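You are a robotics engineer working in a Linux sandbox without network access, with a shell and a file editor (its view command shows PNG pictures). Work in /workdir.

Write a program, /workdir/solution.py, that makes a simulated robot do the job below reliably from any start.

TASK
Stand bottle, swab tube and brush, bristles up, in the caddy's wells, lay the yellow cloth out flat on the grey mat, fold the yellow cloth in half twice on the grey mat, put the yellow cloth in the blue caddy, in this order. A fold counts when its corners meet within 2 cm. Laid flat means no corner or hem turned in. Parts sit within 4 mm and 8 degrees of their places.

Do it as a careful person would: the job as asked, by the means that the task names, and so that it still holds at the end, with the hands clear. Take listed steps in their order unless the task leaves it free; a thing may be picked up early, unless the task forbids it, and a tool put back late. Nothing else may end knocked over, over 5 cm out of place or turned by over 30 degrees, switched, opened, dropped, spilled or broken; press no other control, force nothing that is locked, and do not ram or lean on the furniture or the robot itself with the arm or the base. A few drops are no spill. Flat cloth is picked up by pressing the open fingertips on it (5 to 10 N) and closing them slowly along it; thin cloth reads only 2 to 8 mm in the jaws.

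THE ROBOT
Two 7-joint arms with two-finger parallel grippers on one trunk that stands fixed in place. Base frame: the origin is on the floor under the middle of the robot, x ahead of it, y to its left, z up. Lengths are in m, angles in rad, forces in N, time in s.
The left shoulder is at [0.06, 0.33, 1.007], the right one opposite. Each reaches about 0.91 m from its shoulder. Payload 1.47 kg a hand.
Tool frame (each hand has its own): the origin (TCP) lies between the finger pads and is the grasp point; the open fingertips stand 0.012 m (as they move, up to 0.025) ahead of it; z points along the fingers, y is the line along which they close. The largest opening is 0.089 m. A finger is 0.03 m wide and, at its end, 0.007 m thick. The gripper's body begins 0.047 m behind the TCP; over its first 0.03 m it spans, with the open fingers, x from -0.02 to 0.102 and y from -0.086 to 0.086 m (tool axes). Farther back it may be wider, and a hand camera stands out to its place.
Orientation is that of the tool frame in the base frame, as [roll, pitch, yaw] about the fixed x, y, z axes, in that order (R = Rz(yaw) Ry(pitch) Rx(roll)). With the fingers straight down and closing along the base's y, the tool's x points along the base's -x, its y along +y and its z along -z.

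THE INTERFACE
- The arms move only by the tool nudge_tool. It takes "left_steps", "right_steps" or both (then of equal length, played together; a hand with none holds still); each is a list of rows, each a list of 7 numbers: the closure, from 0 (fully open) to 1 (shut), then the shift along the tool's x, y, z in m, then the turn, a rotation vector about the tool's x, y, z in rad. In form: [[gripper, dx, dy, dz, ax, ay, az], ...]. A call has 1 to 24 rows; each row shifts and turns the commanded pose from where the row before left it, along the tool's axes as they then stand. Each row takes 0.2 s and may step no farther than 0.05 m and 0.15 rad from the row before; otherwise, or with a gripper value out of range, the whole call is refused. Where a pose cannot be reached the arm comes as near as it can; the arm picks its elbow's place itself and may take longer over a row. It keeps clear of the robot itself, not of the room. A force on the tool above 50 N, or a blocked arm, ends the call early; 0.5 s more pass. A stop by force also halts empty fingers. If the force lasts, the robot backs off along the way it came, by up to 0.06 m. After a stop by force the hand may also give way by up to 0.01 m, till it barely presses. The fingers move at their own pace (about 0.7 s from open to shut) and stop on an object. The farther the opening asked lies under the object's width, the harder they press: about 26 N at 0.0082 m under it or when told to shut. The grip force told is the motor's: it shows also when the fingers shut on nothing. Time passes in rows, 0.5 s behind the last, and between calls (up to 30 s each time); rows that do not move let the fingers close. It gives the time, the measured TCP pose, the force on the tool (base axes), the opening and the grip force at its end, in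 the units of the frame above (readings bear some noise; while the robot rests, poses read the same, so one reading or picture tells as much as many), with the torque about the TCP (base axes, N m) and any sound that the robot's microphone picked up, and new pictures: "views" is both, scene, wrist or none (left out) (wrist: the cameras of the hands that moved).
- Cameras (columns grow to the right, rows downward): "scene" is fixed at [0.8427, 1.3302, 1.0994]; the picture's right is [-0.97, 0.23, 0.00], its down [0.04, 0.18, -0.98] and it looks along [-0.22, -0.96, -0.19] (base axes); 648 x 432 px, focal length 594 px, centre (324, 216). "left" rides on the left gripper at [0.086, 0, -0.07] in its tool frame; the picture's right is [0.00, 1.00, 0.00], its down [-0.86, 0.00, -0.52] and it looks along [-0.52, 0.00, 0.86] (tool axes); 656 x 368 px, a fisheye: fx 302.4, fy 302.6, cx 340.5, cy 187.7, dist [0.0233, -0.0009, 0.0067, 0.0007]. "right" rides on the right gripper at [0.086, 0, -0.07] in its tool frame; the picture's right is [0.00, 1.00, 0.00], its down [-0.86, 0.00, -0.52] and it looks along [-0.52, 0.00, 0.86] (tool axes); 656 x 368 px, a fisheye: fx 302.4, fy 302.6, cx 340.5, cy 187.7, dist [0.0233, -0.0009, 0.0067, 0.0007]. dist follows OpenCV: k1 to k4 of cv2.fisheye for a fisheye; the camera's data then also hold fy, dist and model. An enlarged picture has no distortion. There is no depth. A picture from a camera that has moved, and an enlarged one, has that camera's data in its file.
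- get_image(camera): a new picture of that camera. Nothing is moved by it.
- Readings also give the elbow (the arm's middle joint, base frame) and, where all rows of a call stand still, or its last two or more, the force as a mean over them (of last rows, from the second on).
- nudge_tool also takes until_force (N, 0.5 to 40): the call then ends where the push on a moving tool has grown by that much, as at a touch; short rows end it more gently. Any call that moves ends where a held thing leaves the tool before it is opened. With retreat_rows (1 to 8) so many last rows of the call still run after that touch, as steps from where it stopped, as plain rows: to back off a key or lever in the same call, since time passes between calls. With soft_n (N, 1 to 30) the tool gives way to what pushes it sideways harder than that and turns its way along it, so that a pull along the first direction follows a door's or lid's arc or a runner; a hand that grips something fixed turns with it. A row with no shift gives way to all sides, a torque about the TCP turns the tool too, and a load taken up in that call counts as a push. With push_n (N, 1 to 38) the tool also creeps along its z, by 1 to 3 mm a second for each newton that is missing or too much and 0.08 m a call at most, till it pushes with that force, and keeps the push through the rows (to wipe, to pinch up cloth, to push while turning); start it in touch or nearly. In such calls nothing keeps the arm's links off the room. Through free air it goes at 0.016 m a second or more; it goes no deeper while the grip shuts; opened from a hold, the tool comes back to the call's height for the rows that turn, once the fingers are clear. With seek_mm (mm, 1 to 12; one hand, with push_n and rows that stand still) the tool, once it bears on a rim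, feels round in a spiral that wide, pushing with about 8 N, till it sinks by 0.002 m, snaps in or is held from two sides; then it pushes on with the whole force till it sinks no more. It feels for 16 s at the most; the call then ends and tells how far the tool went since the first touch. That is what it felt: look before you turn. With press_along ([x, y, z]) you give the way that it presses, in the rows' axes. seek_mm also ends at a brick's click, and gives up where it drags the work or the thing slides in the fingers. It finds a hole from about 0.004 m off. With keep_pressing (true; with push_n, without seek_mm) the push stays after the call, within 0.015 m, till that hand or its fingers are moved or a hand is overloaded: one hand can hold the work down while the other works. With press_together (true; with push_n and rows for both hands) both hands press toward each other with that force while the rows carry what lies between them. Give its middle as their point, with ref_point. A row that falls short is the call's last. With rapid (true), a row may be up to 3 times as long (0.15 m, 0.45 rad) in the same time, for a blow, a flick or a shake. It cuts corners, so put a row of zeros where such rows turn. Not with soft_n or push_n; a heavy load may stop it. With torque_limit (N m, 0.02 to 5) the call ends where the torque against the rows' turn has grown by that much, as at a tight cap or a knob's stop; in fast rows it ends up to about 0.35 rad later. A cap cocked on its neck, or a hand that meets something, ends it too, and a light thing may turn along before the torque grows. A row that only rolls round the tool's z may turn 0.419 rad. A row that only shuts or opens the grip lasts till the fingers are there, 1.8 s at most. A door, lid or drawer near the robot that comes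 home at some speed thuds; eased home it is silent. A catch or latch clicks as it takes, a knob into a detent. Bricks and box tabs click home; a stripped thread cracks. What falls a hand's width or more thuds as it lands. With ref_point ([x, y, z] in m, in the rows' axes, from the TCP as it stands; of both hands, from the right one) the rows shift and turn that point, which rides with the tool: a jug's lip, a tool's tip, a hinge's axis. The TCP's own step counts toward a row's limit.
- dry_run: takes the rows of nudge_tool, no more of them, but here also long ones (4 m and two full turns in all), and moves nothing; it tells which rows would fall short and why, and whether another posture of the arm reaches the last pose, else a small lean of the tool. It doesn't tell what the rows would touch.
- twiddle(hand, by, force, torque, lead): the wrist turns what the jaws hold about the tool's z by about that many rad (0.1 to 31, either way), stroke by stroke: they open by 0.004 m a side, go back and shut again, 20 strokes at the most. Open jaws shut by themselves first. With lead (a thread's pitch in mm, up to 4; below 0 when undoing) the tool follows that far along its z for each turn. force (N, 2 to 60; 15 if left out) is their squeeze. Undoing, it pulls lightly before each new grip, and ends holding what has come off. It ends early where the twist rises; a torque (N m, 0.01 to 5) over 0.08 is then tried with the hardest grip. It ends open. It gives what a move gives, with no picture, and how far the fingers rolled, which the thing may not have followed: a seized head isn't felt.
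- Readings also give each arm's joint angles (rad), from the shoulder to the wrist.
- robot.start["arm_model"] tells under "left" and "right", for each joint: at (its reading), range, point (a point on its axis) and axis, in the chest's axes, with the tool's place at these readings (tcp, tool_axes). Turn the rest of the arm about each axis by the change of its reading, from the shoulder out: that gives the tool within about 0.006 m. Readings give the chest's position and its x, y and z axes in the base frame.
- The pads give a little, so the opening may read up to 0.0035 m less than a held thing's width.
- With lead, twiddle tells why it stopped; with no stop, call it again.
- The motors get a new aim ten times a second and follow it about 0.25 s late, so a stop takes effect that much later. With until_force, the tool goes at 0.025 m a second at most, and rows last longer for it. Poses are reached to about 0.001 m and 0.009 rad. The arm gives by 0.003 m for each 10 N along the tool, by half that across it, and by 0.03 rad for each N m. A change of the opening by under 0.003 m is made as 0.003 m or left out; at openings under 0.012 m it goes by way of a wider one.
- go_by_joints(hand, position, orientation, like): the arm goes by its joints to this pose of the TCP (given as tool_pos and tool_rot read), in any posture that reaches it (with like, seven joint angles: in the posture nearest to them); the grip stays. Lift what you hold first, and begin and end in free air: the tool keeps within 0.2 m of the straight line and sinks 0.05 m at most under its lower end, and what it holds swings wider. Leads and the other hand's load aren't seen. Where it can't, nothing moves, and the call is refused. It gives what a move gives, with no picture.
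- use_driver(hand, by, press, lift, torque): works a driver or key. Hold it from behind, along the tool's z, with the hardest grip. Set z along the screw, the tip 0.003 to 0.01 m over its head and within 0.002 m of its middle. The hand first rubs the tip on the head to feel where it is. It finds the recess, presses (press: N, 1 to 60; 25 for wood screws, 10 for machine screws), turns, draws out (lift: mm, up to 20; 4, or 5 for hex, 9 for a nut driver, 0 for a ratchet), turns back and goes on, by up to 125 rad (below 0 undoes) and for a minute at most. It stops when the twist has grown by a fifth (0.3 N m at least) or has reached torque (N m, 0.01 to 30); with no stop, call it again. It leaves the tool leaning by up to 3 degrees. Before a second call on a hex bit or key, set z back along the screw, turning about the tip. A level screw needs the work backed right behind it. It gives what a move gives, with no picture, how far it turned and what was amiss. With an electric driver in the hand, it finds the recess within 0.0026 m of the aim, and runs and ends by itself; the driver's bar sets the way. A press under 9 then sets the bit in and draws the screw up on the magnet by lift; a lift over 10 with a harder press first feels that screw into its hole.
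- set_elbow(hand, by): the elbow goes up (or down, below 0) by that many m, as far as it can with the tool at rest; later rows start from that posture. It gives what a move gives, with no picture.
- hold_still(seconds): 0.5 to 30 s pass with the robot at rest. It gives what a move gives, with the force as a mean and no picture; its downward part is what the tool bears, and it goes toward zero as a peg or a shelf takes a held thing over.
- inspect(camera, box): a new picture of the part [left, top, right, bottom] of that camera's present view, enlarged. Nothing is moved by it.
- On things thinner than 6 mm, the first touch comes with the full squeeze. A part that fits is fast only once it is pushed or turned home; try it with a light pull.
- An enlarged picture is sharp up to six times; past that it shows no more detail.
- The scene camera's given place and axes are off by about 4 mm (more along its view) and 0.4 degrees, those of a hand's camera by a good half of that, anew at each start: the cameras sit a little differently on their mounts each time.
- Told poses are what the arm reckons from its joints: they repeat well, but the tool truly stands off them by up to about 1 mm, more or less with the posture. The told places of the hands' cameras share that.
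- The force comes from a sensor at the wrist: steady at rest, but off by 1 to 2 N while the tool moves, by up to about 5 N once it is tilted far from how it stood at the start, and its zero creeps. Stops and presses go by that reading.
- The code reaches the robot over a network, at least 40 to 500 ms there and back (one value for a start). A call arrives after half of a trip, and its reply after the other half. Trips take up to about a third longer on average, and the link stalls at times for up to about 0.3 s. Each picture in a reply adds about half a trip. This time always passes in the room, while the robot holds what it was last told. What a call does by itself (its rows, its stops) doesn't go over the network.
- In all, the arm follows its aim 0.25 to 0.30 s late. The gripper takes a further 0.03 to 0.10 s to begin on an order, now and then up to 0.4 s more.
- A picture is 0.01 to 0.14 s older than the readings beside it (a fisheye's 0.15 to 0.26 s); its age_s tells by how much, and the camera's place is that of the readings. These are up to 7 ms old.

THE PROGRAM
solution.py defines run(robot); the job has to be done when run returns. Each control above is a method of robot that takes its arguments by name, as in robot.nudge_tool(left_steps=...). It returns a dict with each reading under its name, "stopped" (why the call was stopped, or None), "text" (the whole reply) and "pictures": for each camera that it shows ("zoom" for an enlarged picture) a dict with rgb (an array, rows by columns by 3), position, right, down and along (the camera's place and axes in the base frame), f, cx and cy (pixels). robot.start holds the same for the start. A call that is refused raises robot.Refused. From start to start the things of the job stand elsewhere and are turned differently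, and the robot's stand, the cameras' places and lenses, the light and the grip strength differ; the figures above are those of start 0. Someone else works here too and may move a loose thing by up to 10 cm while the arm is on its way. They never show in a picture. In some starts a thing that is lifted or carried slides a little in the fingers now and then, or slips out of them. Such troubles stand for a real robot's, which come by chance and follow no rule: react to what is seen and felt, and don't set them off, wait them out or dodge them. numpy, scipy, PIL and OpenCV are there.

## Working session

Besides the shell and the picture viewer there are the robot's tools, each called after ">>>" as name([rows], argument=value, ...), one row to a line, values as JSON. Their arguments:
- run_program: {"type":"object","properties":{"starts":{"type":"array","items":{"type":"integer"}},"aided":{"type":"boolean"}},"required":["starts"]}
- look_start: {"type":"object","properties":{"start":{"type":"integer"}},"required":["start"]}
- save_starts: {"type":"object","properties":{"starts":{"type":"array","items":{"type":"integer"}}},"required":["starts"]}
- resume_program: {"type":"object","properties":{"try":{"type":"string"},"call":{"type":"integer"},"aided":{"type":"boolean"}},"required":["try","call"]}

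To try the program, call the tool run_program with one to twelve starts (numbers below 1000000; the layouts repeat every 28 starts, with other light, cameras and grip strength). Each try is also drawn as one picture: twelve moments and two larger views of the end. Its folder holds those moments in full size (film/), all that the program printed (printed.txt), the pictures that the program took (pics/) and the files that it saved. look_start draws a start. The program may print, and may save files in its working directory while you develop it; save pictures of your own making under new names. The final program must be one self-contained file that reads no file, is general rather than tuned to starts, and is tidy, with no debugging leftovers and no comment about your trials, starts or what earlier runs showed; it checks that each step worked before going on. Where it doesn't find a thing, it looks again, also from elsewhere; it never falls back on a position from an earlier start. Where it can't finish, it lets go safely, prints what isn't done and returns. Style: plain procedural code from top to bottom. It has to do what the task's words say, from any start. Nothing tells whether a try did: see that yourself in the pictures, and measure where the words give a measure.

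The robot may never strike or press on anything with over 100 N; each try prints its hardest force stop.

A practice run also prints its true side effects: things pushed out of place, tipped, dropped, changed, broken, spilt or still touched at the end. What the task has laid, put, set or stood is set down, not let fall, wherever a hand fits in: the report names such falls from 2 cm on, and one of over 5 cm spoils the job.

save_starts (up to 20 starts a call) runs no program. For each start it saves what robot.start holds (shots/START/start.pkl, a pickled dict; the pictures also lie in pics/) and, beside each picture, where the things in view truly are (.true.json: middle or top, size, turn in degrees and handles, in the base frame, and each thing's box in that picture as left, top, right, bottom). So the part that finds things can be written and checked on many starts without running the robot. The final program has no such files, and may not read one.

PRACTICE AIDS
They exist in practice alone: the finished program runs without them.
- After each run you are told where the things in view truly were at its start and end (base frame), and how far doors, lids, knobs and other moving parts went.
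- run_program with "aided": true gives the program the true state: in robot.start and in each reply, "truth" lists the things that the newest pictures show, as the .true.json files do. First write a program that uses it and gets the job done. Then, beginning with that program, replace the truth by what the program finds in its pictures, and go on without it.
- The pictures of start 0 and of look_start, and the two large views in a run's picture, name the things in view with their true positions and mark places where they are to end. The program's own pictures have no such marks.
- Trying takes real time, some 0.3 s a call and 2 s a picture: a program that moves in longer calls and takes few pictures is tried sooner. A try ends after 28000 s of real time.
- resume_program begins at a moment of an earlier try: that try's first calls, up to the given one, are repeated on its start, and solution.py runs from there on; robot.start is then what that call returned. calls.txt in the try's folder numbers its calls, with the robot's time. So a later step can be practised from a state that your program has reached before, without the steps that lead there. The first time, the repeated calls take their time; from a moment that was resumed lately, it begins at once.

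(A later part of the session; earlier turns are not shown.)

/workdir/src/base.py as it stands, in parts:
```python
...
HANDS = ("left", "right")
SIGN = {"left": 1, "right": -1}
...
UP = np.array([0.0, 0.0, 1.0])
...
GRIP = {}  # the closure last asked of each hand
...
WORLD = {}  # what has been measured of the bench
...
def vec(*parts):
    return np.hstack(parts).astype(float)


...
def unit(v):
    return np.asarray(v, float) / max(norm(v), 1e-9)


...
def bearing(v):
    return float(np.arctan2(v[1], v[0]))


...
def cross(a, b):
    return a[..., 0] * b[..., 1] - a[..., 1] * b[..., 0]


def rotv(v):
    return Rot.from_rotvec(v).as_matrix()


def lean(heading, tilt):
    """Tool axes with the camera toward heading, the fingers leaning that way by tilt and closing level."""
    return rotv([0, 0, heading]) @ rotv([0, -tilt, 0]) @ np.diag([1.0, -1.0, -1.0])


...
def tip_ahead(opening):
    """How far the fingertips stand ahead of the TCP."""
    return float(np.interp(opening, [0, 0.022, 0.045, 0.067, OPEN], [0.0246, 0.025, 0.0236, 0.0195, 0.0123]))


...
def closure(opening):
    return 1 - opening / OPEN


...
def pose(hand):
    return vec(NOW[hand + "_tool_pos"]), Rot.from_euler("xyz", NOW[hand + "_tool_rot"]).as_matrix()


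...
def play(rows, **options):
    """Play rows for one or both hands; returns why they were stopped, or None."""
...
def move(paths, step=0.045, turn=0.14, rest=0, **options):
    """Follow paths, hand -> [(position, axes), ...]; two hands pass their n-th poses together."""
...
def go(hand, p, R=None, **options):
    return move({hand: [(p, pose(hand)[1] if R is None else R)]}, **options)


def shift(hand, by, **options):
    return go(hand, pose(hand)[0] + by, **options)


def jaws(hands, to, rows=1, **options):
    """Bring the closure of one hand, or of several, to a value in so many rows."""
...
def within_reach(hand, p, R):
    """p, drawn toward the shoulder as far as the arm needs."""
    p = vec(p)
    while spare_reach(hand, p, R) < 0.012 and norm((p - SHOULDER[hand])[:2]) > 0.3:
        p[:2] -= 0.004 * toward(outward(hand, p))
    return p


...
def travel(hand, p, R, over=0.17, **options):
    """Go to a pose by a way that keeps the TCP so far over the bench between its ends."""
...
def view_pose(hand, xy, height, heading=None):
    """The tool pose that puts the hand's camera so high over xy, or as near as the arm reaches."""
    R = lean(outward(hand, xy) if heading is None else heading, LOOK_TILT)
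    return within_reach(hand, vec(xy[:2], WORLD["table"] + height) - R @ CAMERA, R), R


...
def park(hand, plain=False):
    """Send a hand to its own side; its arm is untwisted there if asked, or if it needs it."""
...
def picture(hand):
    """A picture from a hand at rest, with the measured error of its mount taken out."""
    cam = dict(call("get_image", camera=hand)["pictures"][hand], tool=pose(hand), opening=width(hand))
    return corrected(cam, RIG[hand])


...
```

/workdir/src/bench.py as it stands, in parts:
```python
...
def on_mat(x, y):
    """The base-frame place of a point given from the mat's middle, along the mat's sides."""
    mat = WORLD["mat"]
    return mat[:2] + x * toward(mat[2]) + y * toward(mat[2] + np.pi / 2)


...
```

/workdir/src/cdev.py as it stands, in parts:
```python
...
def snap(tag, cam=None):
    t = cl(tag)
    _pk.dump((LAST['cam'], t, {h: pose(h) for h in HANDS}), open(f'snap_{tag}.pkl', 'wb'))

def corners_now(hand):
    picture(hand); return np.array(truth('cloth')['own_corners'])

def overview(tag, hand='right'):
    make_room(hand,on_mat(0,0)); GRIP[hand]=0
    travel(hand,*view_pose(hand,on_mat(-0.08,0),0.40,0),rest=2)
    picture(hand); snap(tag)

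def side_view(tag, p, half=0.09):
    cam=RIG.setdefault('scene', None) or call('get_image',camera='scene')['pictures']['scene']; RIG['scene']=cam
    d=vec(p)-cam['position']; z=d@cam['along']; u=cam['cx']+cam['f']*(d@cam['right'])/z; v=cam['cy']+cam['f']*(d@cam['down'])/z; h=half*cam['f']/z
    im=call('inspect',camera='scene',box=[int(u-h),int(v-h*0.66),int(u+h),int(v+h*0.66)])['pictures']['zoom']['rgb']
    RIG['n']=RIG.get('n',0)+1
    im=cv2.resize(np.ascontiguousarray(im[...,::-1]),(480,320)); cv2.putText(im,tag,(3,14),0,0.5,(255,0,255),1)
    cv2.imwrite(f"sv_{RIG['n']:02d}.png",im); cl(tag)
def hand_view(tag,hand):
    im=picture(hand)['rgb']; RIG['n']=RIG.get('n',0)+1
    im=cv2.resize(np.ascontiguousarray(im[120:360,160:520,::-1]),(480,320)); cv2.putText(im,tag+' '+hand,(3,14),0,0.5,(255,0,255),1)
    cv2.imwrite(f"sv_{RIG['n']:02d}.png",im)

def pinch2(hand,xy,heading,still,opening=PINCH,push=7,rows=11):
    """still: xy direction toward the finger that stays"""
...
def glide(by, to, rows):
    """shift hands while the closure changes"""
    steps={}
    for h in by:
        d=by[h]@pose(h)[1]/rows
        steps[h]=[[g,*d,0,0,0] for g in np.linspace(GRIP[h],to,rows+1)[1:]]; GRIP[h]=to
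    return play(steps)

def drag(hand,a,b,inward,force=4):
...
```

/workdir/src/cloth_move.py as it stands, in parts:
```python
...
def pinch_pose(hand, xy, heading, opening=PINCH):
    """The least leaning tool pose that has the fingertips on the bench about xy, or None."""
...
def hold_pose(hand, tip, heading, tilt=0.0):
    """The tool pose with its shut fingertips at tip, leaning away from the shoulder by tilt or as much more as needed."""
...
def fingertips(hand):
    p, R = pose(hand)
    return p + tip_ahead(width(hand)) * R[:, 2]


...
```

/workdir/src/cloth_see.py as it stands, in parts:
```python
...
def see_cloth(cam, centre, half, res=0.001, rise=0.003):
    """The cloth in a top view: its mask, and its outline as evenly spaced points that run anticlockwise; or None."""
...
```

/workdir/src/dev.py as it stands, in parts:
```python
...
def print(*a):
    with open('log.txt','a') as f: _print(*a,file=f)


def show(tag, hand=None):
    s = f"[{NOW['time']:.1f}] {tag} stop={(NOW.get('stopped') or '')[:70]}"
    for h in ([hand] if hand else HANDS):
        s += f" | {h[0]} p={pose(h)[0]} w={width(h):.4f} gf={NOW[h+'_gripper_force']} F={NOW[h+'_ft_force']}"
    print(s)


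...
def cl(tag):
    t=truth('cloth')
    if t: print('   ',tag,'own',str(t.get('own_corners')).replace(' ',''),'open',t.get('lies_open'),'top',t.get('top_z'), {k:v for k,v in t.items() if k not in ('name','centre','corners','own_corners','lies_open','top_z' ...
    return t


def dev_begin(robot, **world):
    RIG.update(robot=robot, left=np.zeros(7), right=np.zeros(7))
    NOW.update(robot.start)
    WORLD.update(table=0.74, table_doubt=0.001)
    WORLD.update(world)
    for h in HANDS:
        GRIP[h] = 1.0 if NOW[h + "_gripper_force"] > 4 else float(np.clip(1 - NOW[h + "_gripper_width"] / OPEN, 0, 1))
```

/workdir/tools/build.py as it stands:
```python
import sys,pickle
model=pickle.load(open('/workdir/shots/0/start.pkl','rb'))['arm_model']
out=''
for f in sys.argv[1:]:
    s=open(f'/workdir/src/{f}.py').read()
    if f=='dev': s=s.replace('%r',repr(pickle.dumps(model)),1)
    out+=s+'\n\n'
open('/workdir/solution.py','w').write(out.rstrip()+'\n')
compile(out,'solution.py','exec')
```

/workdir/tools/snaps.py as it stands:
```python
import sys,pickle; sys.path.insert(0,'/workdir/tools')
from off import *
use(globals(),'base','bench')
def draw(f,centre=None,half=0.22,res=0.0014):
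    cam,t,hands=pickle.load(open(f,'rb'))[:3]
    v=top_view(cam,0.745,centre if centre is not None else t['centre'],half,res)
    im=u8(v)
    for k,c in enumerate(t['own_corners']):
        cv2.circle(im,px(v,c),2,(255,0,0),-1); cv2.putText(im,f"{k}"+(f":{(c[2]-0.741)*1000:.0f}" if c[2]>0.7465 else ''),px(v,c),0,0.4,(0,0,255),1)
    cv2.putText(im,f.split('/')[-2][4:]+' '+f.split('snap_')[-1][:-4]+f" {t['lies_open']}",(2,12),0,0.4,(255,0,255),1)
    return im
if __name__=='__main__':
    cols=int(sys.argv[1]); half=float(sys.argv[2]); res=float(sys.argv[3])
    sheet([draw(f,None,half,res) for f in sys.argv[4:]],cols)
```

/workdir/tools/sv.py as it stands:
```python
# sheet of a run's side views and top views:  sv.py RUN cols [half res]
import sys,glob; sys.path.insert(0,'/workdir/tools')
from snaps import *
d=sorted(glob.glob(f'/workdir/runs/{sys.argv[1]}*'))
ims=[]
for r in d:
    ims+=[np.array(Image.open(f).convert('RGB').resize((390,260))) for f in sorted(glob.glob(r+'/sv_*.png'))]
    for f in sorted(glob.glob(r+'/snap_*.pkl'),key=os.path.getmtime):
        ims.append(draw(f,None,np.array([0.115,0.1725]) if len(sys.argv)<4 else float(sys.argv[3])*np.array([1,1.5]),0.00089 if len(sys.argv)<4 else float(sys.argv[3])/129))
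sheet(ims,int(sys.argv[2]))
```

View /workdir/out/t.jpg

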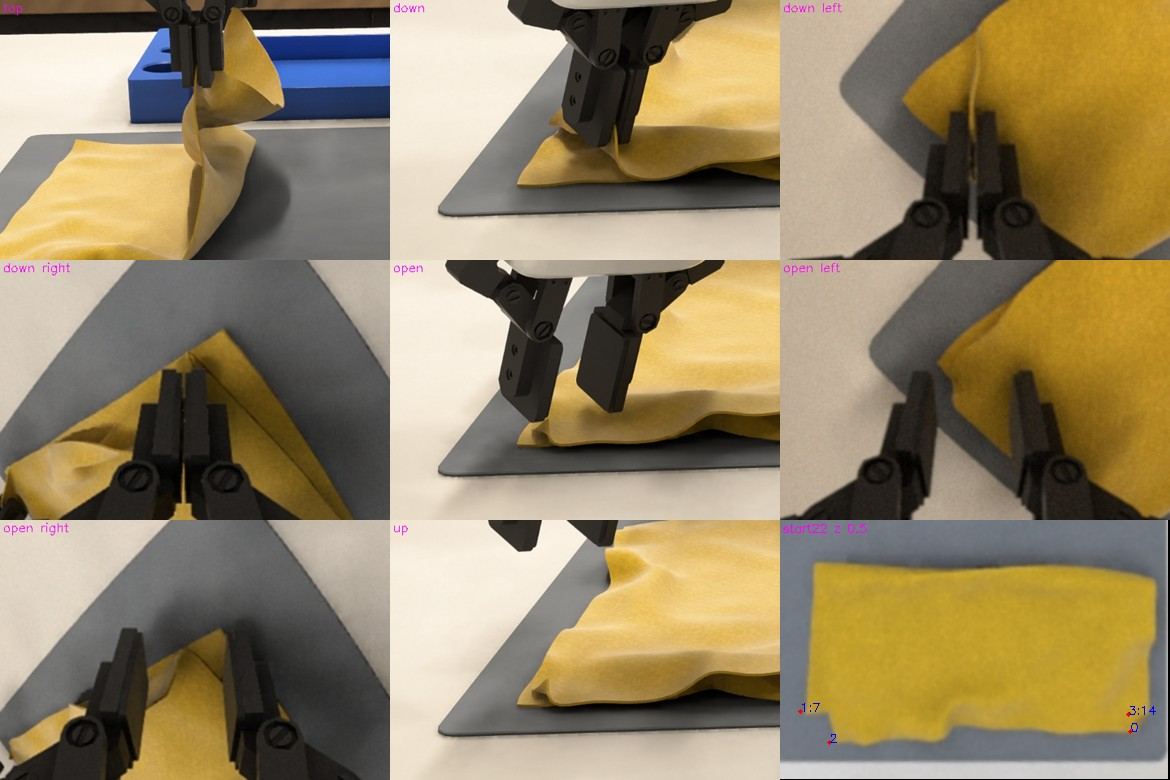

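```bash
cd /workdir && cat >> src/cdev.py <<'EOF'

def tip_pose(tip,heading,tilt):
    R=lean(heading,tilt)
    return tip-tip_ahead(0)*R[:,2]+0.015*abs(R[2,0])*UP,R
EOF
cat > src/c5.py <<'EOF'
def run(robot):
    dev_begin(robot, edge=0.495); WORLD['mat']=vec(0.71,0.08,0)
    c=corners_now('right')[:,:2]
    A,B=0.032,-0.004
    for h,k in (('right',2),('left',3)):
        i=unit(vec(1,-SIGN[h])); pinch2(h,c[k]+(A+B)/2*i,-SIGN[h]*3*np.pi/4,i,opening=A-B,rows=8)
    a={h:fingertips(h)[:2] for h in HANDS}
    def at(xy,z,turn,tilt):
        return {h:tip_pose(vec(xy[h],0.742+z),-SIGN[h]*(3*np.pi/4-turn*np.pi/2),tilt) for h in HANDS}
    def arc(s): 
        move({h:[k[h] for k in s] for h in HANDS},step=0.02); show('arc')
    arc([at({h:a[h]+vec(0,-SIGN[h]*0.002) for h in HANDS},z,t,tl) for z,t,tl in ((0.04,0.1,0.15),(0.09,0.3,0.3),(0.135,0.5,0.35))])
    side_view('top',fingertips('left')-0.06*UP,0.14)
    c=corners_now('right')[:,:2]
    a={h:fingertips(h)[:2] for h in HANDS}
    b={'left':c[0]+vec(-0.021,-0.022),'right':c[1]+vec(-0.021,0.022)}
    arc([at({h:a[h]+(b[h]-a[h])*np.sin(t) for h in HANDS},0.006+0.129*np.cos(t)*(1-0.1*np.sin(2*t)),0.5+t/np.pi,0.35-0.2*np.sin(t)) for t in np.linspace(0.2,np.pi/2,7)])
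    side_view('down',fingertips('left')); hand_view('down','left'); hand_view('down','right')
    p=fingertips('left')
    glide({h:vec(0.012,SIGN[h]*0.012,0) for h in HANDS},closure(0.03),4); side_view('open',p); hand_view('open','left'); hand_view('open','right')
    move({h:[(within_reach(h,pose(h)[0]+0.06*UP,pose(h)[1]),pose(h)[1])] for h in HANDS},step=0.015)
    side_view('up',p)
    overview('z')
EOF
python3 tools/build.py base bench cloth_see cloth_move dev cdev c5
```

```text
(no output)
```

>>> resume_program(try="028_start22", call=73, aided=true)

```text
start 22: the program ran to its end; ended at 197 s after 30 calls; force stops 0; side effects: none; picture: runs/037_start22/film.png
truly, at the start (base frame, m): flux cleaner bottle middle [0.509, 0.312, 0.79], turned 45.0 degrees; swab tube middle [0.691, 0.524, 0.784], turned 52.0 degrees; flux brush middle [0.538, 0.463, 0.747], turned 176.0 degrees; yellow cloth middle [0.779, 0.403, 0.757], its own corners [[0.805, 0.424, 0.741], [0.87, 0.33, 0.741], [0.835, 0.332, 0.75], [0.646, 0.465, 0.741]], 33% lying open; grey mat top [0.71, 0.08, 0.742], turned -90.0 degrees; blue caddy top [0.647, -0.24, 0.744], turned -90.0 degrees
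truly, at the end (base frame, m): flux cleaner bottle middle [0.509, 0.312, 0.79], turned 45.0 degrees; swab tube middle [0.691, 0.524, 0.784], turned 52.0 degrees; flux brush middle [0.538, 0.463, 0.747], turned 176.0 degrees; yellow cloth middle [0.727, 0.112, 0.744], its own corners [[0.793, 0.261, 0.743], [0.806, -0.032, 0.743], [0.805, -0.029, 0.745], [0.779, 0.25, 0.755]], 52% lying open; grey mat top [0.71, 0.08, 0.742], turned -90.0 degrees; blue caddy top [0.647, -0.24, 0.744], turned -90.0 degrees; blue caddy middle [0.675, -0.24, 0.76], turned -90.0 degrees
```

```bash
cd /workdir && cat runs/037_start22/log.txt | cut -c1-220 && python3 tools/sv.py 037 3
```

```text
[168.4] pinched stop= | r p=[ 0.5801 -0.0337  0.7713] w=0.0016 gf=28.0 F=[-0.2, 0.3, 0.4]
[178.8] pinched stop= | l p=[0.5875 0.2134 0.7717] w=0.0024 gf=5.7 F=[-0.1, 0.0, 0.2]
[181.2] arc stop= | l p=[0.5887 0.2201 0.905 ] w=0.0024 gf=6.3 F=[-0.2, -0.1, 0.1] | r p=[ 0.5788 -0.0405  0.9052] w=0.0012 gf=27.7 F=[0.0, 0.2, 0.2]
    top own [[0.793,0.261,0.743],[0.807,-0.031,0.748],[0.58,-0.032,0.884],[0.588,0.21,0.888]] open 0.79 top 0.901 
[185.4] arc stop= | l p=[0.75   0.24   0.8278] w=0.0024 gf=5.6 F=[-0.5, 0.1, 0.3] | r p=[ 0.7479 -0.0166  0.8372] w=0.0012 gf=27.9 F=[0.1, 0.0, 0.3]
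    down own [[0.793,0.261,0.743],[0.806,-0.031,0.748],[0.751,-0.012,0.815],[0.754,0.234,0.808]] open 0.52 top 0.82 
    open own [[0.793,0.261,0.743],[0.806,-0.032,0.743],[0.805,-0.029,0.745],[0.779,0.25,0.755]] open 0.52 top 0.755 
    up own [[0.793,0.261,0.743],[0.806,-0.032,0.743],[0.805,-0.029,0.745],[0.779,0.25,0.755]] open 0.52 top 0.755 
park left [-0.087, -0.335, -0.325, 2.475, 0.244, 0.489, -0.609]
    z own [[0.793,0.261,0.743],[0.806,-0.032,0.743],[0.805,-0.029,0.745],[0.779,0.25,0.755]] open 0.52 top 0.755 
```

View /workdir/out/t.jpg

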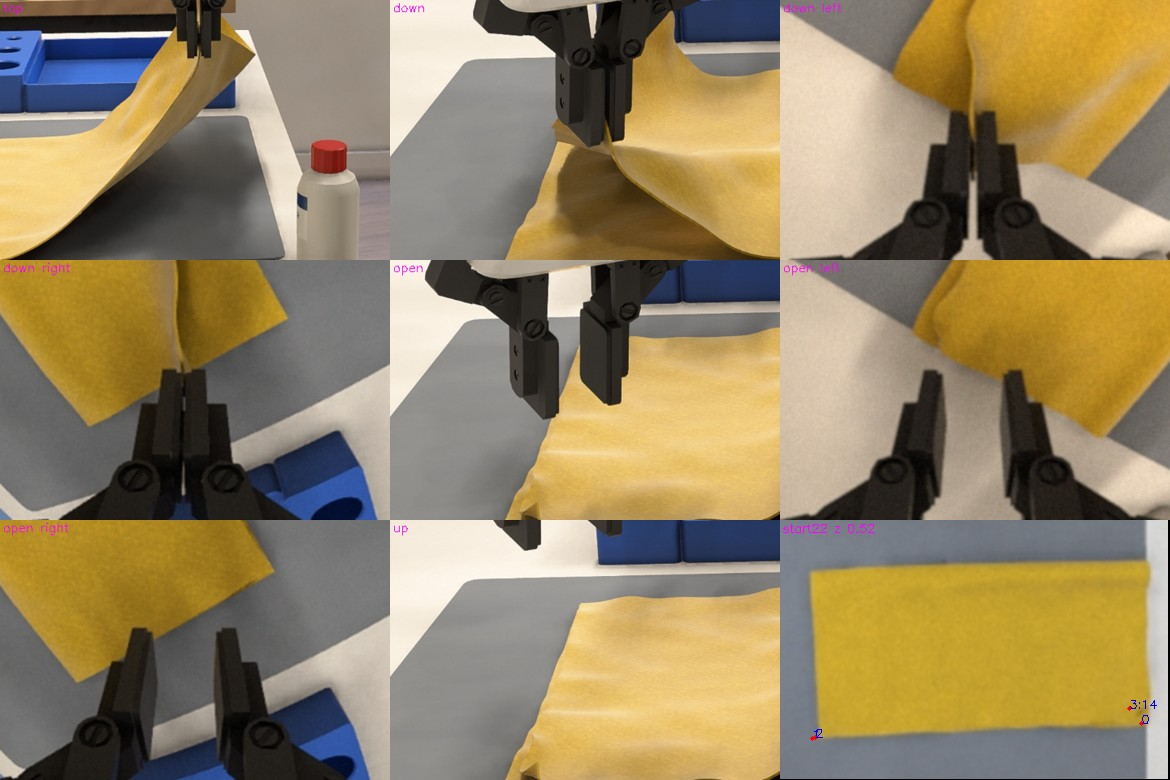

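```bash
cd /workdir && tail -1 runs/037_start22/calls.txt && cat > src/c7.py <<'EOF'
def run(robot):
    dev_begin(robot, edge=0.495); WORLD['mat']=vec(0.71,0.08,0)
    c=corners_now('right')[:,:2]; park('right'); h='left'
    along=unit(c[1]-c[0]); back=vec(along[1],-along[0])
    A,B=0.032,-0.005
    m=c[0]+0.074*back; print(back)
    hd=bearing(-back)
    pinch2(h,m+(A+B)/2*along,hd,along,opening=A-B,rows=8)
    side_view('pinched',fingertips(h),0.12); hand_view('pinched',h)
    a=fingertips(h)[:2]; b=c[1]+0.074*back-0.028*along
    def at(t): return hold_pose(h,vec((a+b)/2+(a-b)/2*np.cos(t)*(1-0.08*np.sin(t)),0.755+0.105*np.sin(t)),hd)
    move({h:[at(t) for t in np.linspace(0.2,np.pi/2,6)]},step=0.02); show('arc',h); side_view('top',fingertips(h)-0.05*UP,0.14)
    move({h:[at(t) for t in np.linspace(np.pi/2,np.pi-0.1,7)[1:]]},step=0.02); show('arc',h); side_view('down',fingertips(h),0.14); hand_view('down',h)
    p=fingertips(h)
    glide({h:vec(0.02*along,0)},closure(0.03),4); hand_view('open',h)
    move({h:[(within_reach(h,pose(h)[0]+0.06*UP,pose(h)[1]),pose(h)[1])]},step=0.015)
    side_view('up',p,0.14); hand_view('up',h)
    overview('z')
EOF
python3 tools/build.py base bench cloth_see cloth_move dev cdev c7
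```

```text
103 196.4 s get_image
```

>>> resume_program(try="037_start22", call=103, aided=true)

```text
start 22: the program ran to its end; ended at 228 s after 23 calls; force stops 0; side effects: none; picture: runs/038_start22/film.png
truly, at the start (base frame, m): flux cleaner bottle middle [0.509, 0.312, 0.79], turned 45.0 degrees; swab tube middle [0.691, 0.524, 0.784], turned 52.0 degrees; flux brush middle [0.538, 0.463, 0.747], turned 176.0 degrees; yellow cloth middle [0.779, 0.403, 0.757], its own corners [[0.805, 0.424, 0.741], [0.87, 0.33, 0.741], [0.835, 0.332, 0.75], [0.646, 0.465, 0.741]], 33% lying open; grey mat top [0.71, 0.08, 0.742], turned -90.0 degrees; blue caddy top [0.647, -0.24, 0.744], turned -90.0 degrees
truly, at the end (base frame, m): flux cleaner bottle middle [0.509, 0.312, 0.79], turned 45.0 degrees; swab tube middle [0.691, 0.524, 0.784], turned 52.0 degrees; flux brush middle [0.538, 0.463, 0.747], turned 176.0 degrees; yellow cloth middle [0.733, 0.023, 0.747], its own corners [[0.811, -0.047, 0.757], [0.806, -0.032, 0.744], [0.805, -0.03, 0.745], [0.798, -0.049, 0.743]], 28% lying open; grey mat top [0.71, 0.08, 0.742], turned -90.0 degrees; blue caddy top [0.647, -0.24, 0.744], turned -90.0 degrees; blue caddy middle [0.675, -0.24, 0.76], turned -90.0 degrees
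```

```bash
cd /workdir && cat runs/038_start22/log.txt | cut -c1-220 && python3 tools/sv.py 038 3
```

```text
park right [0.775, -0.649, -0.819, 2.552, -0.782, 0.616, 0.485]
[-0.999  -0.0443]
[208.8] pinched stop= | l p=[0.7197 0.2261 0.7721] w=0.0084 gf=26.4 F=[-0.3, 0.2, 0.4]
    pinched own [[0.783,0.259,0.743],[0.806,-0.032,0.743],[0.805,-0.029,0.745],[0.774,0.247,0.761]] open 0.49 top 0.763 
[212.8] arc stop= | l p=[0.7246 0.1093 0.8848] w=0.0084 gf=25.8 F=[-0.3, 0.1, 0.3]
    top own [[0.781,0.146,0.85],[0.806,-0.032,0.743],[0.805,-0.029,0.745],[0.779,0.131,0.871]] open 0.3 top 0.876 
[216.2] arc stop= | l p=[ 0.7265 -0.0037  0.7928] w=0.0084 gf=26.0 F=[-0.3, -0.2, 0.4]
    down own [[0.792,0.026,0.763],[0.806,-0.032,0.743],[0.805,-0.029,0.745],[0.783,0.016,0.786]] open 0.24 top 0.786 
    up own [[0.811,-0.047,0.757],[0.806,-0.032,0.744],[0.805,-0.03,0.745],[0.798,-0.049,0.743]] open 0.28 top 0.76 
park left [0.084, -0.363, -0.492, 2.47, 0.098, 0.494, -0.499]
    z own [[0.811,-0.047,0.757],[0.806,-0.032,0.744],[0.805,-0.03,0.745],[0.798,-0.049,0.743]] open 0.28 top 0.76 
```

View /workdir/out/t.jpg

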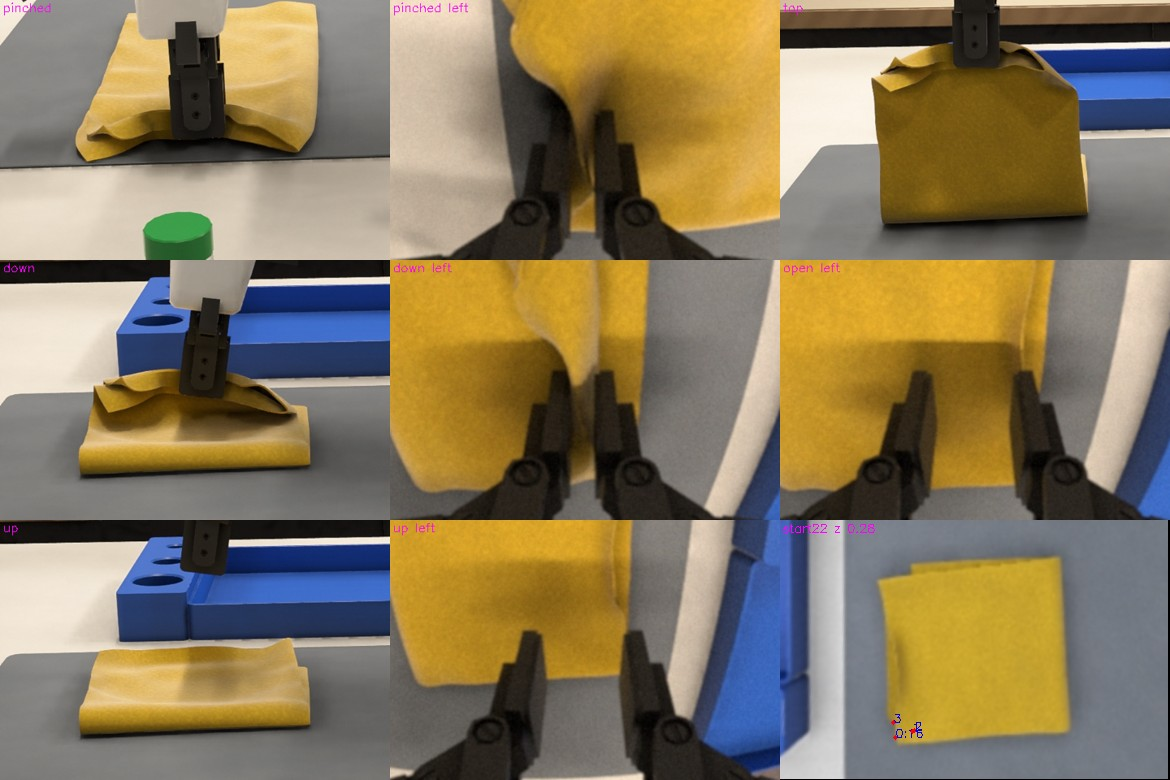

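```bash
cd /workdir && tail -1 runs/038_start22/calls.txt && cat > src/c8.py <<'EOF'
def run(robot):
    dev_begin(robot, edge=0.495); WORLD['mat']=vec(0.71,0.08,0); h='right'
    view=see_cloth(picture(h),on_mat(0,0),0.25)
    c=cv2.boxPoints(cv2.minAreaRect((view['line']*1000).astype(np.float32)))/1000
    o=np.argsort(c[:,0]); near=c[o[:2]].mean(0); far=c[o[2:]].mean(0); along=unit(far-near); print(c)
    A,B=0.038,-0.006
    hd=bearing(along)-np.pi/2
    pinch2(h,near+(A+B)/2*along,hd,along,opening=A-B,rows=9)
    side_view('pinched',fingertips(h),0.12); hand_view('pinched',h)
    a=fingertips(h)[:2]
    move({h:[tip_pose(vec(a+d*along,0.742+z),hd,0) for d,z in ((0.01,0.05),(0.03,0.11),(0.03,0.16))]},step=0.02); show('up',h); side_view('up',fingertips(h)-0.05*UP,0.14)
    move({h:[tip_pose(vec(0.64,0.0,0.742+0.16),0,0)]},step=0.02); side_view('turned',fingertips(h)-0.05*UP,0.14)
    move({h:[tip_pose(vec(0.64,y,0.742+z),0,0) for y,z in ((-0.03,0.125),(-0.09,0.10),(-0.16,0.095))]},step=0.02); side_view('wall',fingertips(h)-0.03*UP,0.14); hand_view('wall',h)
    move({h:[tip_pose(vec(0.64,y,0.742+z),0,0) for y,z in ((-0.22,0.07),(-0.27,0.035),(-0.29,0.015))]},step=0.02); show('down',h); side_view('down',fingertips(h),0.14); hand_view('down',h)
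    p=fingertips(h)
    glide({h:vec(0,-0.008,0)},closure(0.04),4); hand_view('open',h)
    shift(h,0.09*UP,step=0.015)
    side_view('up',p,0.14)
    travel(h,*view_pose(h,vec(0.62,-0.24),0.3,0),rest=2); picture(h); snap('z')
EOF
python3 tools/build.py base bench cloth_see cloth_move dev cdev c8
```

```text
126 228.1 s get_image
```

>>> resume_program(try="038_start22", call=126, aided=true)

```text
start 22: the program ran to its end; ended at 258 s after 26 calls; force stops 0; side effects: none; picture: runs/039_start22/film.png
truly, at the start (base frame, m): flux cleaner bottle middle [0.509, 0.312, 0.79], turned 45.0 degrees; swab tube middle [0.691, 0.524, 0.784], turned 52.0 degrees; flux brush middle [0.538, 0.463, 0.747], turned 176.0 degrees; yellow cloth middle [0.779, 0.403, 0.757], its own corners [[0.805, 0.424, 0.741], [0.87, 0.33, 0.741], [0.835, 0.332, 0.75], [0.646, 0.465, 0.741]], 33% lying open; grey mat top [0.71, 0.08, 0.742], turned -90.0 degrees; blue caddy top [0.647, -0.24, 0.744], turned -90.0 degrees
truly, at the end (base frame, m): flux cleaner bottle middle [0.509, 0.312, 0.79], turned 45.0 degrees; swab tube middle [0.691, 0.524, 0.784], turned 52.0 degrees; flux brush middle [0.538, 0.463, 0.747], turned 176.0 degrees; yellow cloth middle [0.647, -0.207, 0.752], its own corners [[0.705, -0.162, 0.761], [0.644, -0.101, 0.743], [0.647, -0.095, 0.757], [0.716, -0.165, 0.752]], 31% lying open; grey mat top [0.71, 0.08, 0.742], turned -90.0 degrees; blue caddy top [0.647, -0.24, 0.744], turned -90.0 degrees; blue caddy middle [0.675, -0.24, 0.76], turned -90.0 degrees
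```

```bash
cd /workdir && cat runs/039_start22/log.txt | cut -c1-220 && python3 tools/sv.py 039 4
```

```text
[[ 0.6482  0.0988]
 [ 0.6595 -0.063 ]
 [ 0.8189 -0.0519]
 [ 0.8076  0.1099]]
[239.4] pinched stop= | r p=[0.6919 0.0196 0.7735] w=0.0019 gf=27.9 F=[0.1, -0.3, 2.2]
    pinched own [[0.819,-0.047,0.755],[0.814,-0.031,0.744],[0.813,-0.029,0.745],[0.803,-0.046,0.743]] open 0.27 top 0.765 
[241.4] up stop= | r p=[0.695  0.0193 0.7942] w=0.0019 gf=28.0 F=[0.0, -0.1, 0.3]
    up own [[0.819,-0.047,0.756],[0.814,-0.031,0.743],[0.813,-0.029,0.745],[0.803,-0.046,0.743]] open 0.27 top 0.785 
    turned own [[0.703,0.009,0.768],[0.703,0.038,0.743],[0.702,0.038,0.744],[0.716,0.001,0.773]] open 0.13 top 0.917 
    wall own [[0.711,-0.073,0.754],[0.664,0.006,0.743],[0.663,0.006,0.744],[0.721,-0.079,0.746]] open 0.24 top 0.852 
[251.0] down stop= | r p=[ 0.6403 -0.2901  0.7815] w=0.0019 gf=28.2 F=[0.1, 0.2, 0.6]
    down own [[0.705,-0.162,0.761],[0.644,-0.101,0.743],[0.647,-0.095,0.758],[0.716,-0.165,0.752]] open 0.3 top 0.777 
    up own [[0.705,-0.162,0.761],[0.644,-0.101,0.743],[0.647,-0.095,0.757],[0.716,-0.165,0.752]] open 0.31 top 0.777 
    z own [[0.705,-0.162,0.761],[0.644,-0.101,0.743],[0.647,-0.095,0.757],[0.716,-0.165,0.752]] open 0.31 top 0.777 
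```

View /workdir/out/t.jpg

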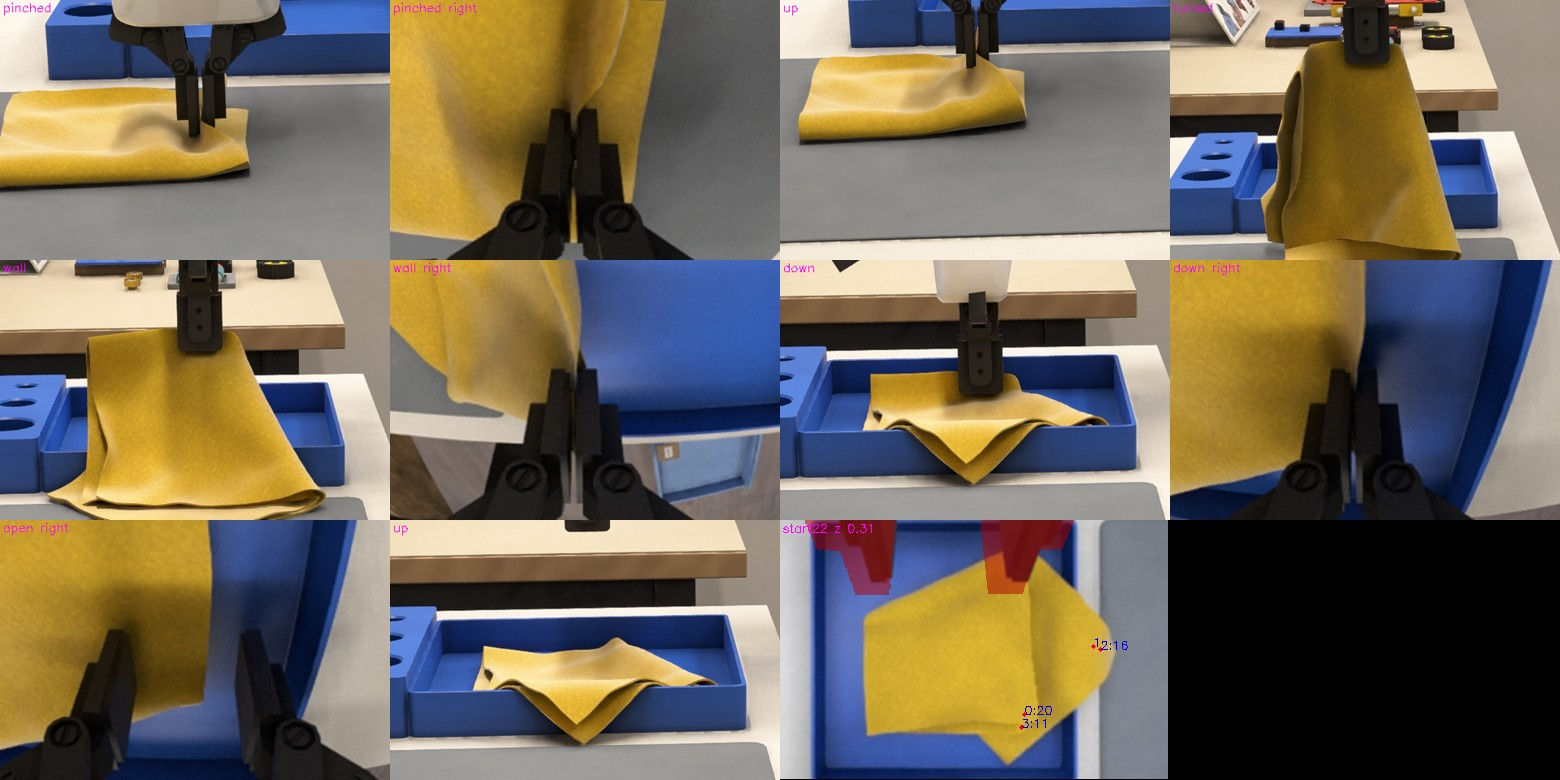

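```bash
cd /workdir && cat >> src/cdev.py <<'EOF'

def pinch3(hand,tip,inward,heading,a,b,roll,push=7):
    opening=a-b; rows=int(opening/0.0045)
    p,R=pinch_pose(hand,tip+(a+b)/2*inward,heading,opening)
    Q=rotv(roll*vec(np.cross(vec(inward,0),UP)[:2],0))   # outer finger goes down
    ft=p+0.025*R[:,2]; R=Q@R; p=ft-0.025*R[:,2]
    GRIP[hand]=closure(opening)
    travel(hand,p+0.025*UP,R,over=0.08)
    go(hand, p - 0.008 * UP, R, step=0.005, until_force=3)
    press = {"push_n": push, "press_along": (-UP @ R).tolist()}
    jaws(hand, GRIP[hand], rows=2, **press)
    d=vec(inward,0)@R*opening/2/rows
    play({hand:[[g,*d,0,0,0] for g in np.linspace(GRIP[hand],1,rows+1)[1:]]},**press); GRIP[hand]=1.0
    show('pinched',hand)
EOF
cat > src/c8.py <<'EOF'
def run(robot):
    dev_begin(robot, edge=0.495); WORLD['mat']=vec(0.71,0.08,0); park('right'); h='left'
    for A,B,roll in ((0.038,-0.006,0.15),(0.03,-0.006,0.2),(0.038,-0.006,0.0)):
        c=corners_now('right'); print(c)
        travel(h,*view_pose(h,vec(0.68,c[0][1]+0.08),0.3,0),rest=2)
        view=see_cloth(picture(h),vec(0.73,c[0][1]+0.08),0.15)
        c=cv2.boxPoints(cv2.minAreaRect((view['line']*1000).astype(np.float32)))/1000
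        o=np.argsort(-c[:,1]); near=c[o[:2]].mean(0); far=c[o[2:]].mean(0); along=unit(far-near)
        hd=bearing(along)+np.pi/2
        pinch3(h,near,along,hd,A,B,roll)
        a=fingertips(h)[:2]
        move({h:[tip_pose(vec(a-d*along,0.742+z),hd,0.2) for d,z in ((0.0,0.03),(0.0,0.07))]},step=0.02); show('up',h); side_view('up',fingertips(h)-0.03*UP,0.12); hand_view('up',h)
        move({h:[tip_pose(vec(a-d*along,0.742+z),hd,0.2) for d,z in ((0.03,0.06),(0.06,0.012))]},step=0.02)
        glide({h:vec(-0.008*along,0)},closure(0.04),4); shift(h,0.05*UP,step=0.015); hand_view('open',h); cl('after')
EOF
python3 tools/build.py base bench cloth_see cloth_move dev cdev c8
```

```text
(no output)
```

>>> resume_program(try="038_start22", call=126, aided=true)

```text
start 22: the program ran to its end; ended at 286 s after 44 calls; force stops 0; side effects: none; picture: runs/040_start22/film.png
truly, at the start (base frame, m): flux cleaner bottle middle [0.509, 0.312, 0.79], turned 45.0 degrees; swab tube middle [0.691, 0.524, 0.784], turned 52.0 degrees; flux brush middle [0.538, 0.463, 0.747], turned 176.0 degrees; yellow cloth middle [0.779, 0.403, 0.757], its own corners [[0.805, 0.424, 0.741], [0.87, 0.33, 0.741], [0.835, 0.332, 0.75], [0.646, 0.465, 0.741]], 33% lying open; grey mat top [0.71, 0.08, 0.742], turned -90.0 degrees; blue caddy top [0.647, -0.24, 0.744], turned -90.0 degrees
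truly, at the end (base frame, m): flux cleaner bottle middle [0.509, 0.312, 0.79], turned 45.0 degrees; swab tube middle [0.691, 0.524, 0.784], turned 52.0 degrees; flux brush middle [0.538, 0.463, 0.747], turned 176.0 degrees; yellow cloth middle [0.728, 0.174, 0.747], its own corners [[0.818, 0.15, 0.753], [0.813, 0.117, 0.743], [0.812, 0.118, 0.745], [0.803, 0.114, 0.745]], 28% lying open; grey mat top [0.71, 0.08, 0.742], turned -90.0 degrees; blue caddy top [0.647, -0.24, 0.744], turned -90.0 degrees; blue caddy middle [0.675, -0.24, 0.76], turned -90.0 degrees
```

```bash
cd /workdir && grep -E "pinched|after|up " runs/040_start22/log.txt | cut -c1-220 && python3 tools/sv.py 040 3
```

```text
[242.5] pinched stop= | l p=[0.7311 0.0655 0.7695] w=0.0060 gf=5.7 F=[1.5, 2.0, 6.2]
[244.2] up stop= | l p=[0.7235 0.0605 0.8338] w=0.0036 gf=28.2 F=[0.0, 0.2, 0.1]
    up own [[0.811,-0.018,0.754],[0.809,-0.017,0.744],[0.808,-0.015,0.745],[0.8,-0.026,0.743]] open 0.19 top 0.83 
    after own [[0.81,0.015,0.755],[0.812,0.013,0.744],[0.81,0.015,0.745],[0.8,0.008,0.743]] open 0.26 top 0.764 
[260.8] pinched stop= | l p=[0.7265 0.1245 0.7687] w=0.0108 gf=26.4 F=[0.2, 2.8, 5.8]
[262.9] up stop= | l p=[0.7214 0.1184 0.8361] w=0.0103 gf=24.9 F=[-0.1, -0.3, 0.2]
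    up own [[0.819,0.049,0.75],[0.814,0.034,0.743],[0.813,0.036,0.745],[0.803,0.028,0.743]] open 0.2 top 0.835 
    after own [[0.816,0.081,0.754],[0.812,0.065,0.743],[0.811,0.066,0.745],[0.802,0.061,0.743]] open 0.27 top 0.764 
[278.8] pinched stop= | l p=[0.7243 0.1643 0.7703] w=0.0060 gf=6.5 F=[-0.9, 3.0, 6.7]
[280.5] up stop= | l p=[0.7187 0.1616 0.834 ] w=0.0032 gf=27.9 F=[-0.1, 0.3, -0.2]
    up own [[0.821,0.115,0.747],[0.816,0.086,0.743],[0.815,0.087,0.745],[0.805,0.081,0.743]] open 0.2 top 0.84 
    after own [[0.818,0.15,0.753],[0.813,0.117,0.743],[0.812,0.118,0.745],[0.803,0.114,0.745]] open 0.28 top 0.768 
```

View /workdir/out/t.jpg

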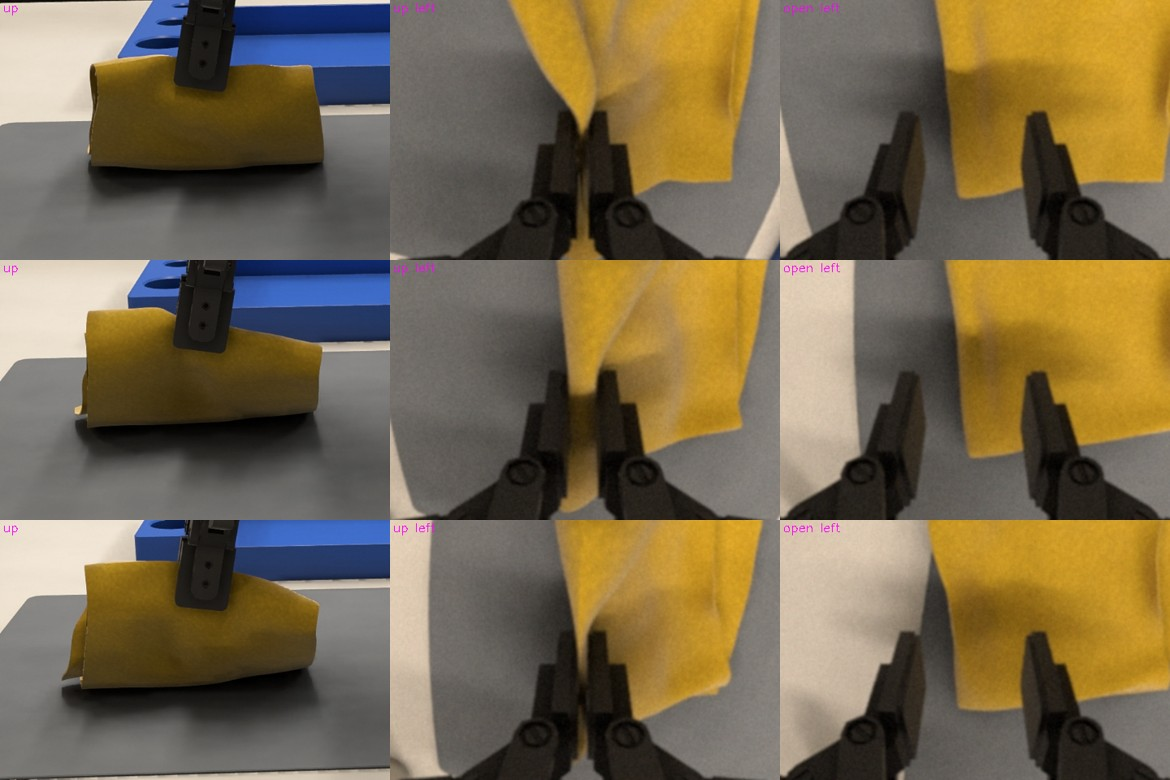

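```bash
cd /workdir && cat > src/c8.py <<'EOF'
def run(robot):
    dev_begin(robot, edge=0.495); WORLD['mat']=vec(0.71,0.08,0); h='right'
    print(corners_now(h))
    drag(h,vec(0.73,0.03),vec(0.66,0.03),vec(1,0)); print(corners_now(h)); overview('d')
    view=see_cloth(picture(h),on_mat(0,0),0.25)
    c=cv2.boxPoints(cv2.minAreaRect((view['line']*1000).astype(np.float32)))/1000
    o=np.argsort(c[:,1]); near=c[o[:2]].mean(0); far=c[o[2:]].mean(0); along=unit(far-near); print(c)
    hd=bearing(along)-np.pi/2
    pinch3(h,near,along,hd,0.048,-0.005,0.15)
    side_view('pinched',fingertips(h),0.12); hand_view('pinched',h)
    a=fingertips(h)[:2]
    move({h:[tip_pose(vec(a,0.742+z),hd,0.1) for z in (0.04,0.08)]},step=0.02); show('up',h); side_view('up',fingertips(h)-0.03*UP,0.14); hand_view('up',h)
    move({h:[tip_pose(vec(0.64,y,0.742+z),0,0.1) for y,z in ((-0.09,0.09),(-0.16,0.09))]},step=0.02); side_view('wall',fingertips(h)-0.03*UP,0.14)
    move({h:[tip_pose(vec(0.64,y,0.742+z),0,0.1) for y,z in ((-0.22,0.07),(-0.265,0.035),(-0.28,0.015))]},step=0.02); show('down',h); side_view('down',fingertips(h),0.14); hand_view('down',h)
    p=fingertips(h)
    glide({h:vec(0,-0.008,0)},closure(0.04),4); hand_view('open',h)
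    shift(h,0.09*UP,step=0.015)
    side_view('up',p,0.14)
    travel(h,*view_pose(h,vec(0.6,-0.24),0.3,0),rest=2); picture(h); snap('z')
EOF
python3 tools/build.py base bench cloth_see cloth_move dev cdev c8
```

```text
(no output)
```

>>> resume_program(try="038_start22", call=126, aided=true)

```text
start 22: the program ran to its end; ended at 269 s after 35 calls; force stops 0; side effects: none; picture: runs/041_start22/film.png
truly, at the start (base frame, m): flux cleaner bottle middle [0.509, 0.312, 0.79], turned 45.0 degrees; swab tube middle [0.691, 0.524, 0.784], turned 52.0 degrees; flux brush middle [0.538, 0.463, 0.747], turned 176.0 degrees; yellow cloth middle [0.779, 0.403, 0.757], its own corners [[0.805, 0.424, 0.741], [0.87, 0.33, 0.741], [0.835, 0.332, 0.75], [0.646, 0.465, 0.741]], 33% lying open; grey mat top [0.71, 0.08, 0.742], turned -90.0 degrees; blue caddy top [0.647, -0.24, 0.744], turned -90.0 degrees
truly, at the end (base frame, m): flux cleaner bottle middle [0.509, 0.312, 0.79], turned 45.0 degrees; swab tube middle [0.691, 0.524, 0.784], turned 52.0 degrees; flux brush middle [0.538, 0.463, 0.747], turned 176.0 degrees; yellow cloth middle [0.63, -0.238, 0.749], its own corners [[0.701, -0.32, 0.757], [0.691, -0.296, 0.745], [0.691, -0.297, 0.747], [0.69, -0.322, 0.745]], 28% lying open; grey mat top [0.71, 0.08, 0.742], turned -90.0 degrees; blue caddy top [0.647, -0.24, 0.744], turned -90.0 degrees; blue caddy middle [0.675, -0.24, 0.76], turned -90.0 degrees
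```

```bash
cd /workdir && cat runs/041_start22/log.txt | cut -c1-220 && python3 tools/sv.py 041 4
```

```text
[[ 0.811 -0.047  0.757]
 [ 0.806 -0.032  0.744]
 [ 0.805 -0.03   0.745]
 [ 0.798 -0.049  0.743]]
travel fell short right [0.6976 0.0122 0.8038] [0.73   0.03   0.7866] [0.487, 1.333, 0.033, 0.387, -0.033, 1.419, -1.068]
[[ 0.811 -0.047  0.757]
 [ 0.806 -0.032  0.744]
 [ 0.805 -0.03   0.745]
 [ 0.798 -0.049  0.743]]
travel fell short right [0.6647 0.0109 0.9153] [0.5927 0.08   1.0356] [0.513, 1.403, 0.021, -0.072, -0.016, 1.784, -0.995]
    d own [[0.811,-0.047,0.757],[0.806,-0.032,0.744],[0.805,-0.03,0.745],[0.798,-0.049,0.743]] open 0.28 top 0.76 
[[ 0.6479  0.099 ]
 [ 0.6593 -0.063 ]
 [ 0.8184 -0.0518]
 [ 0.807   0.1101]]
[253.4] pinched stop= | r p=[ 0.7431 -0.0148  0.7708] w=0.0067 gf=9.4 F=[0.3, -3.0, 6.9]
    pinched own [[0.808,-0.03,0.772],[0.794,-0.022,0.743],[0.796,-0.02,0.744],[0.777,-0.033,0.743]] open 0.25 top 0.785 
[255.8] up stop= | r p=[ 0.7406 -0.0105  0.7939] w=0.0036 gf=27.5 F=[0.2, 0.2, 0.3]
    up own [[0.806,-0.014,0.8],[0.79,-0.021,0.764],[0.791,-0.019,0.765],[0.771,-0.029,0.761]] open 0.24 top 0.802 
    wall own [[0.702,-0.15,0.864],[0.685,-0.175,0.828],[0.686,-0.175,0.83],[0.665,-0.181,0.826]] open 0.18 top 0.866 
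[262.3] down stop= | r p=[ 0.6378 -0.2809  0.783 ] w=0.0036 gf=28.1 F=[-0.8, 0.0, 2.8]
    down own [[0.7,-0.293,0.79],[0.687,-0.293,0.756],[0.687,-0.294,0.758],[0.666,-0.301,0.75]] open 0.24 top 0.792 
    up own [[0.701,-0.32,0.757],[0.691,-0.296,0.745],[0.691,-0.297,0.747],[0.69,-0.322,0.745]] open 0.28 top 0.764 
    z own [[0.701,-0.32,0.757],[0.691,-0.296,0.745],[0.691,-0.297,0.747],[0.69,-0.322,0.745]] open 0.28 top 0.764 
```

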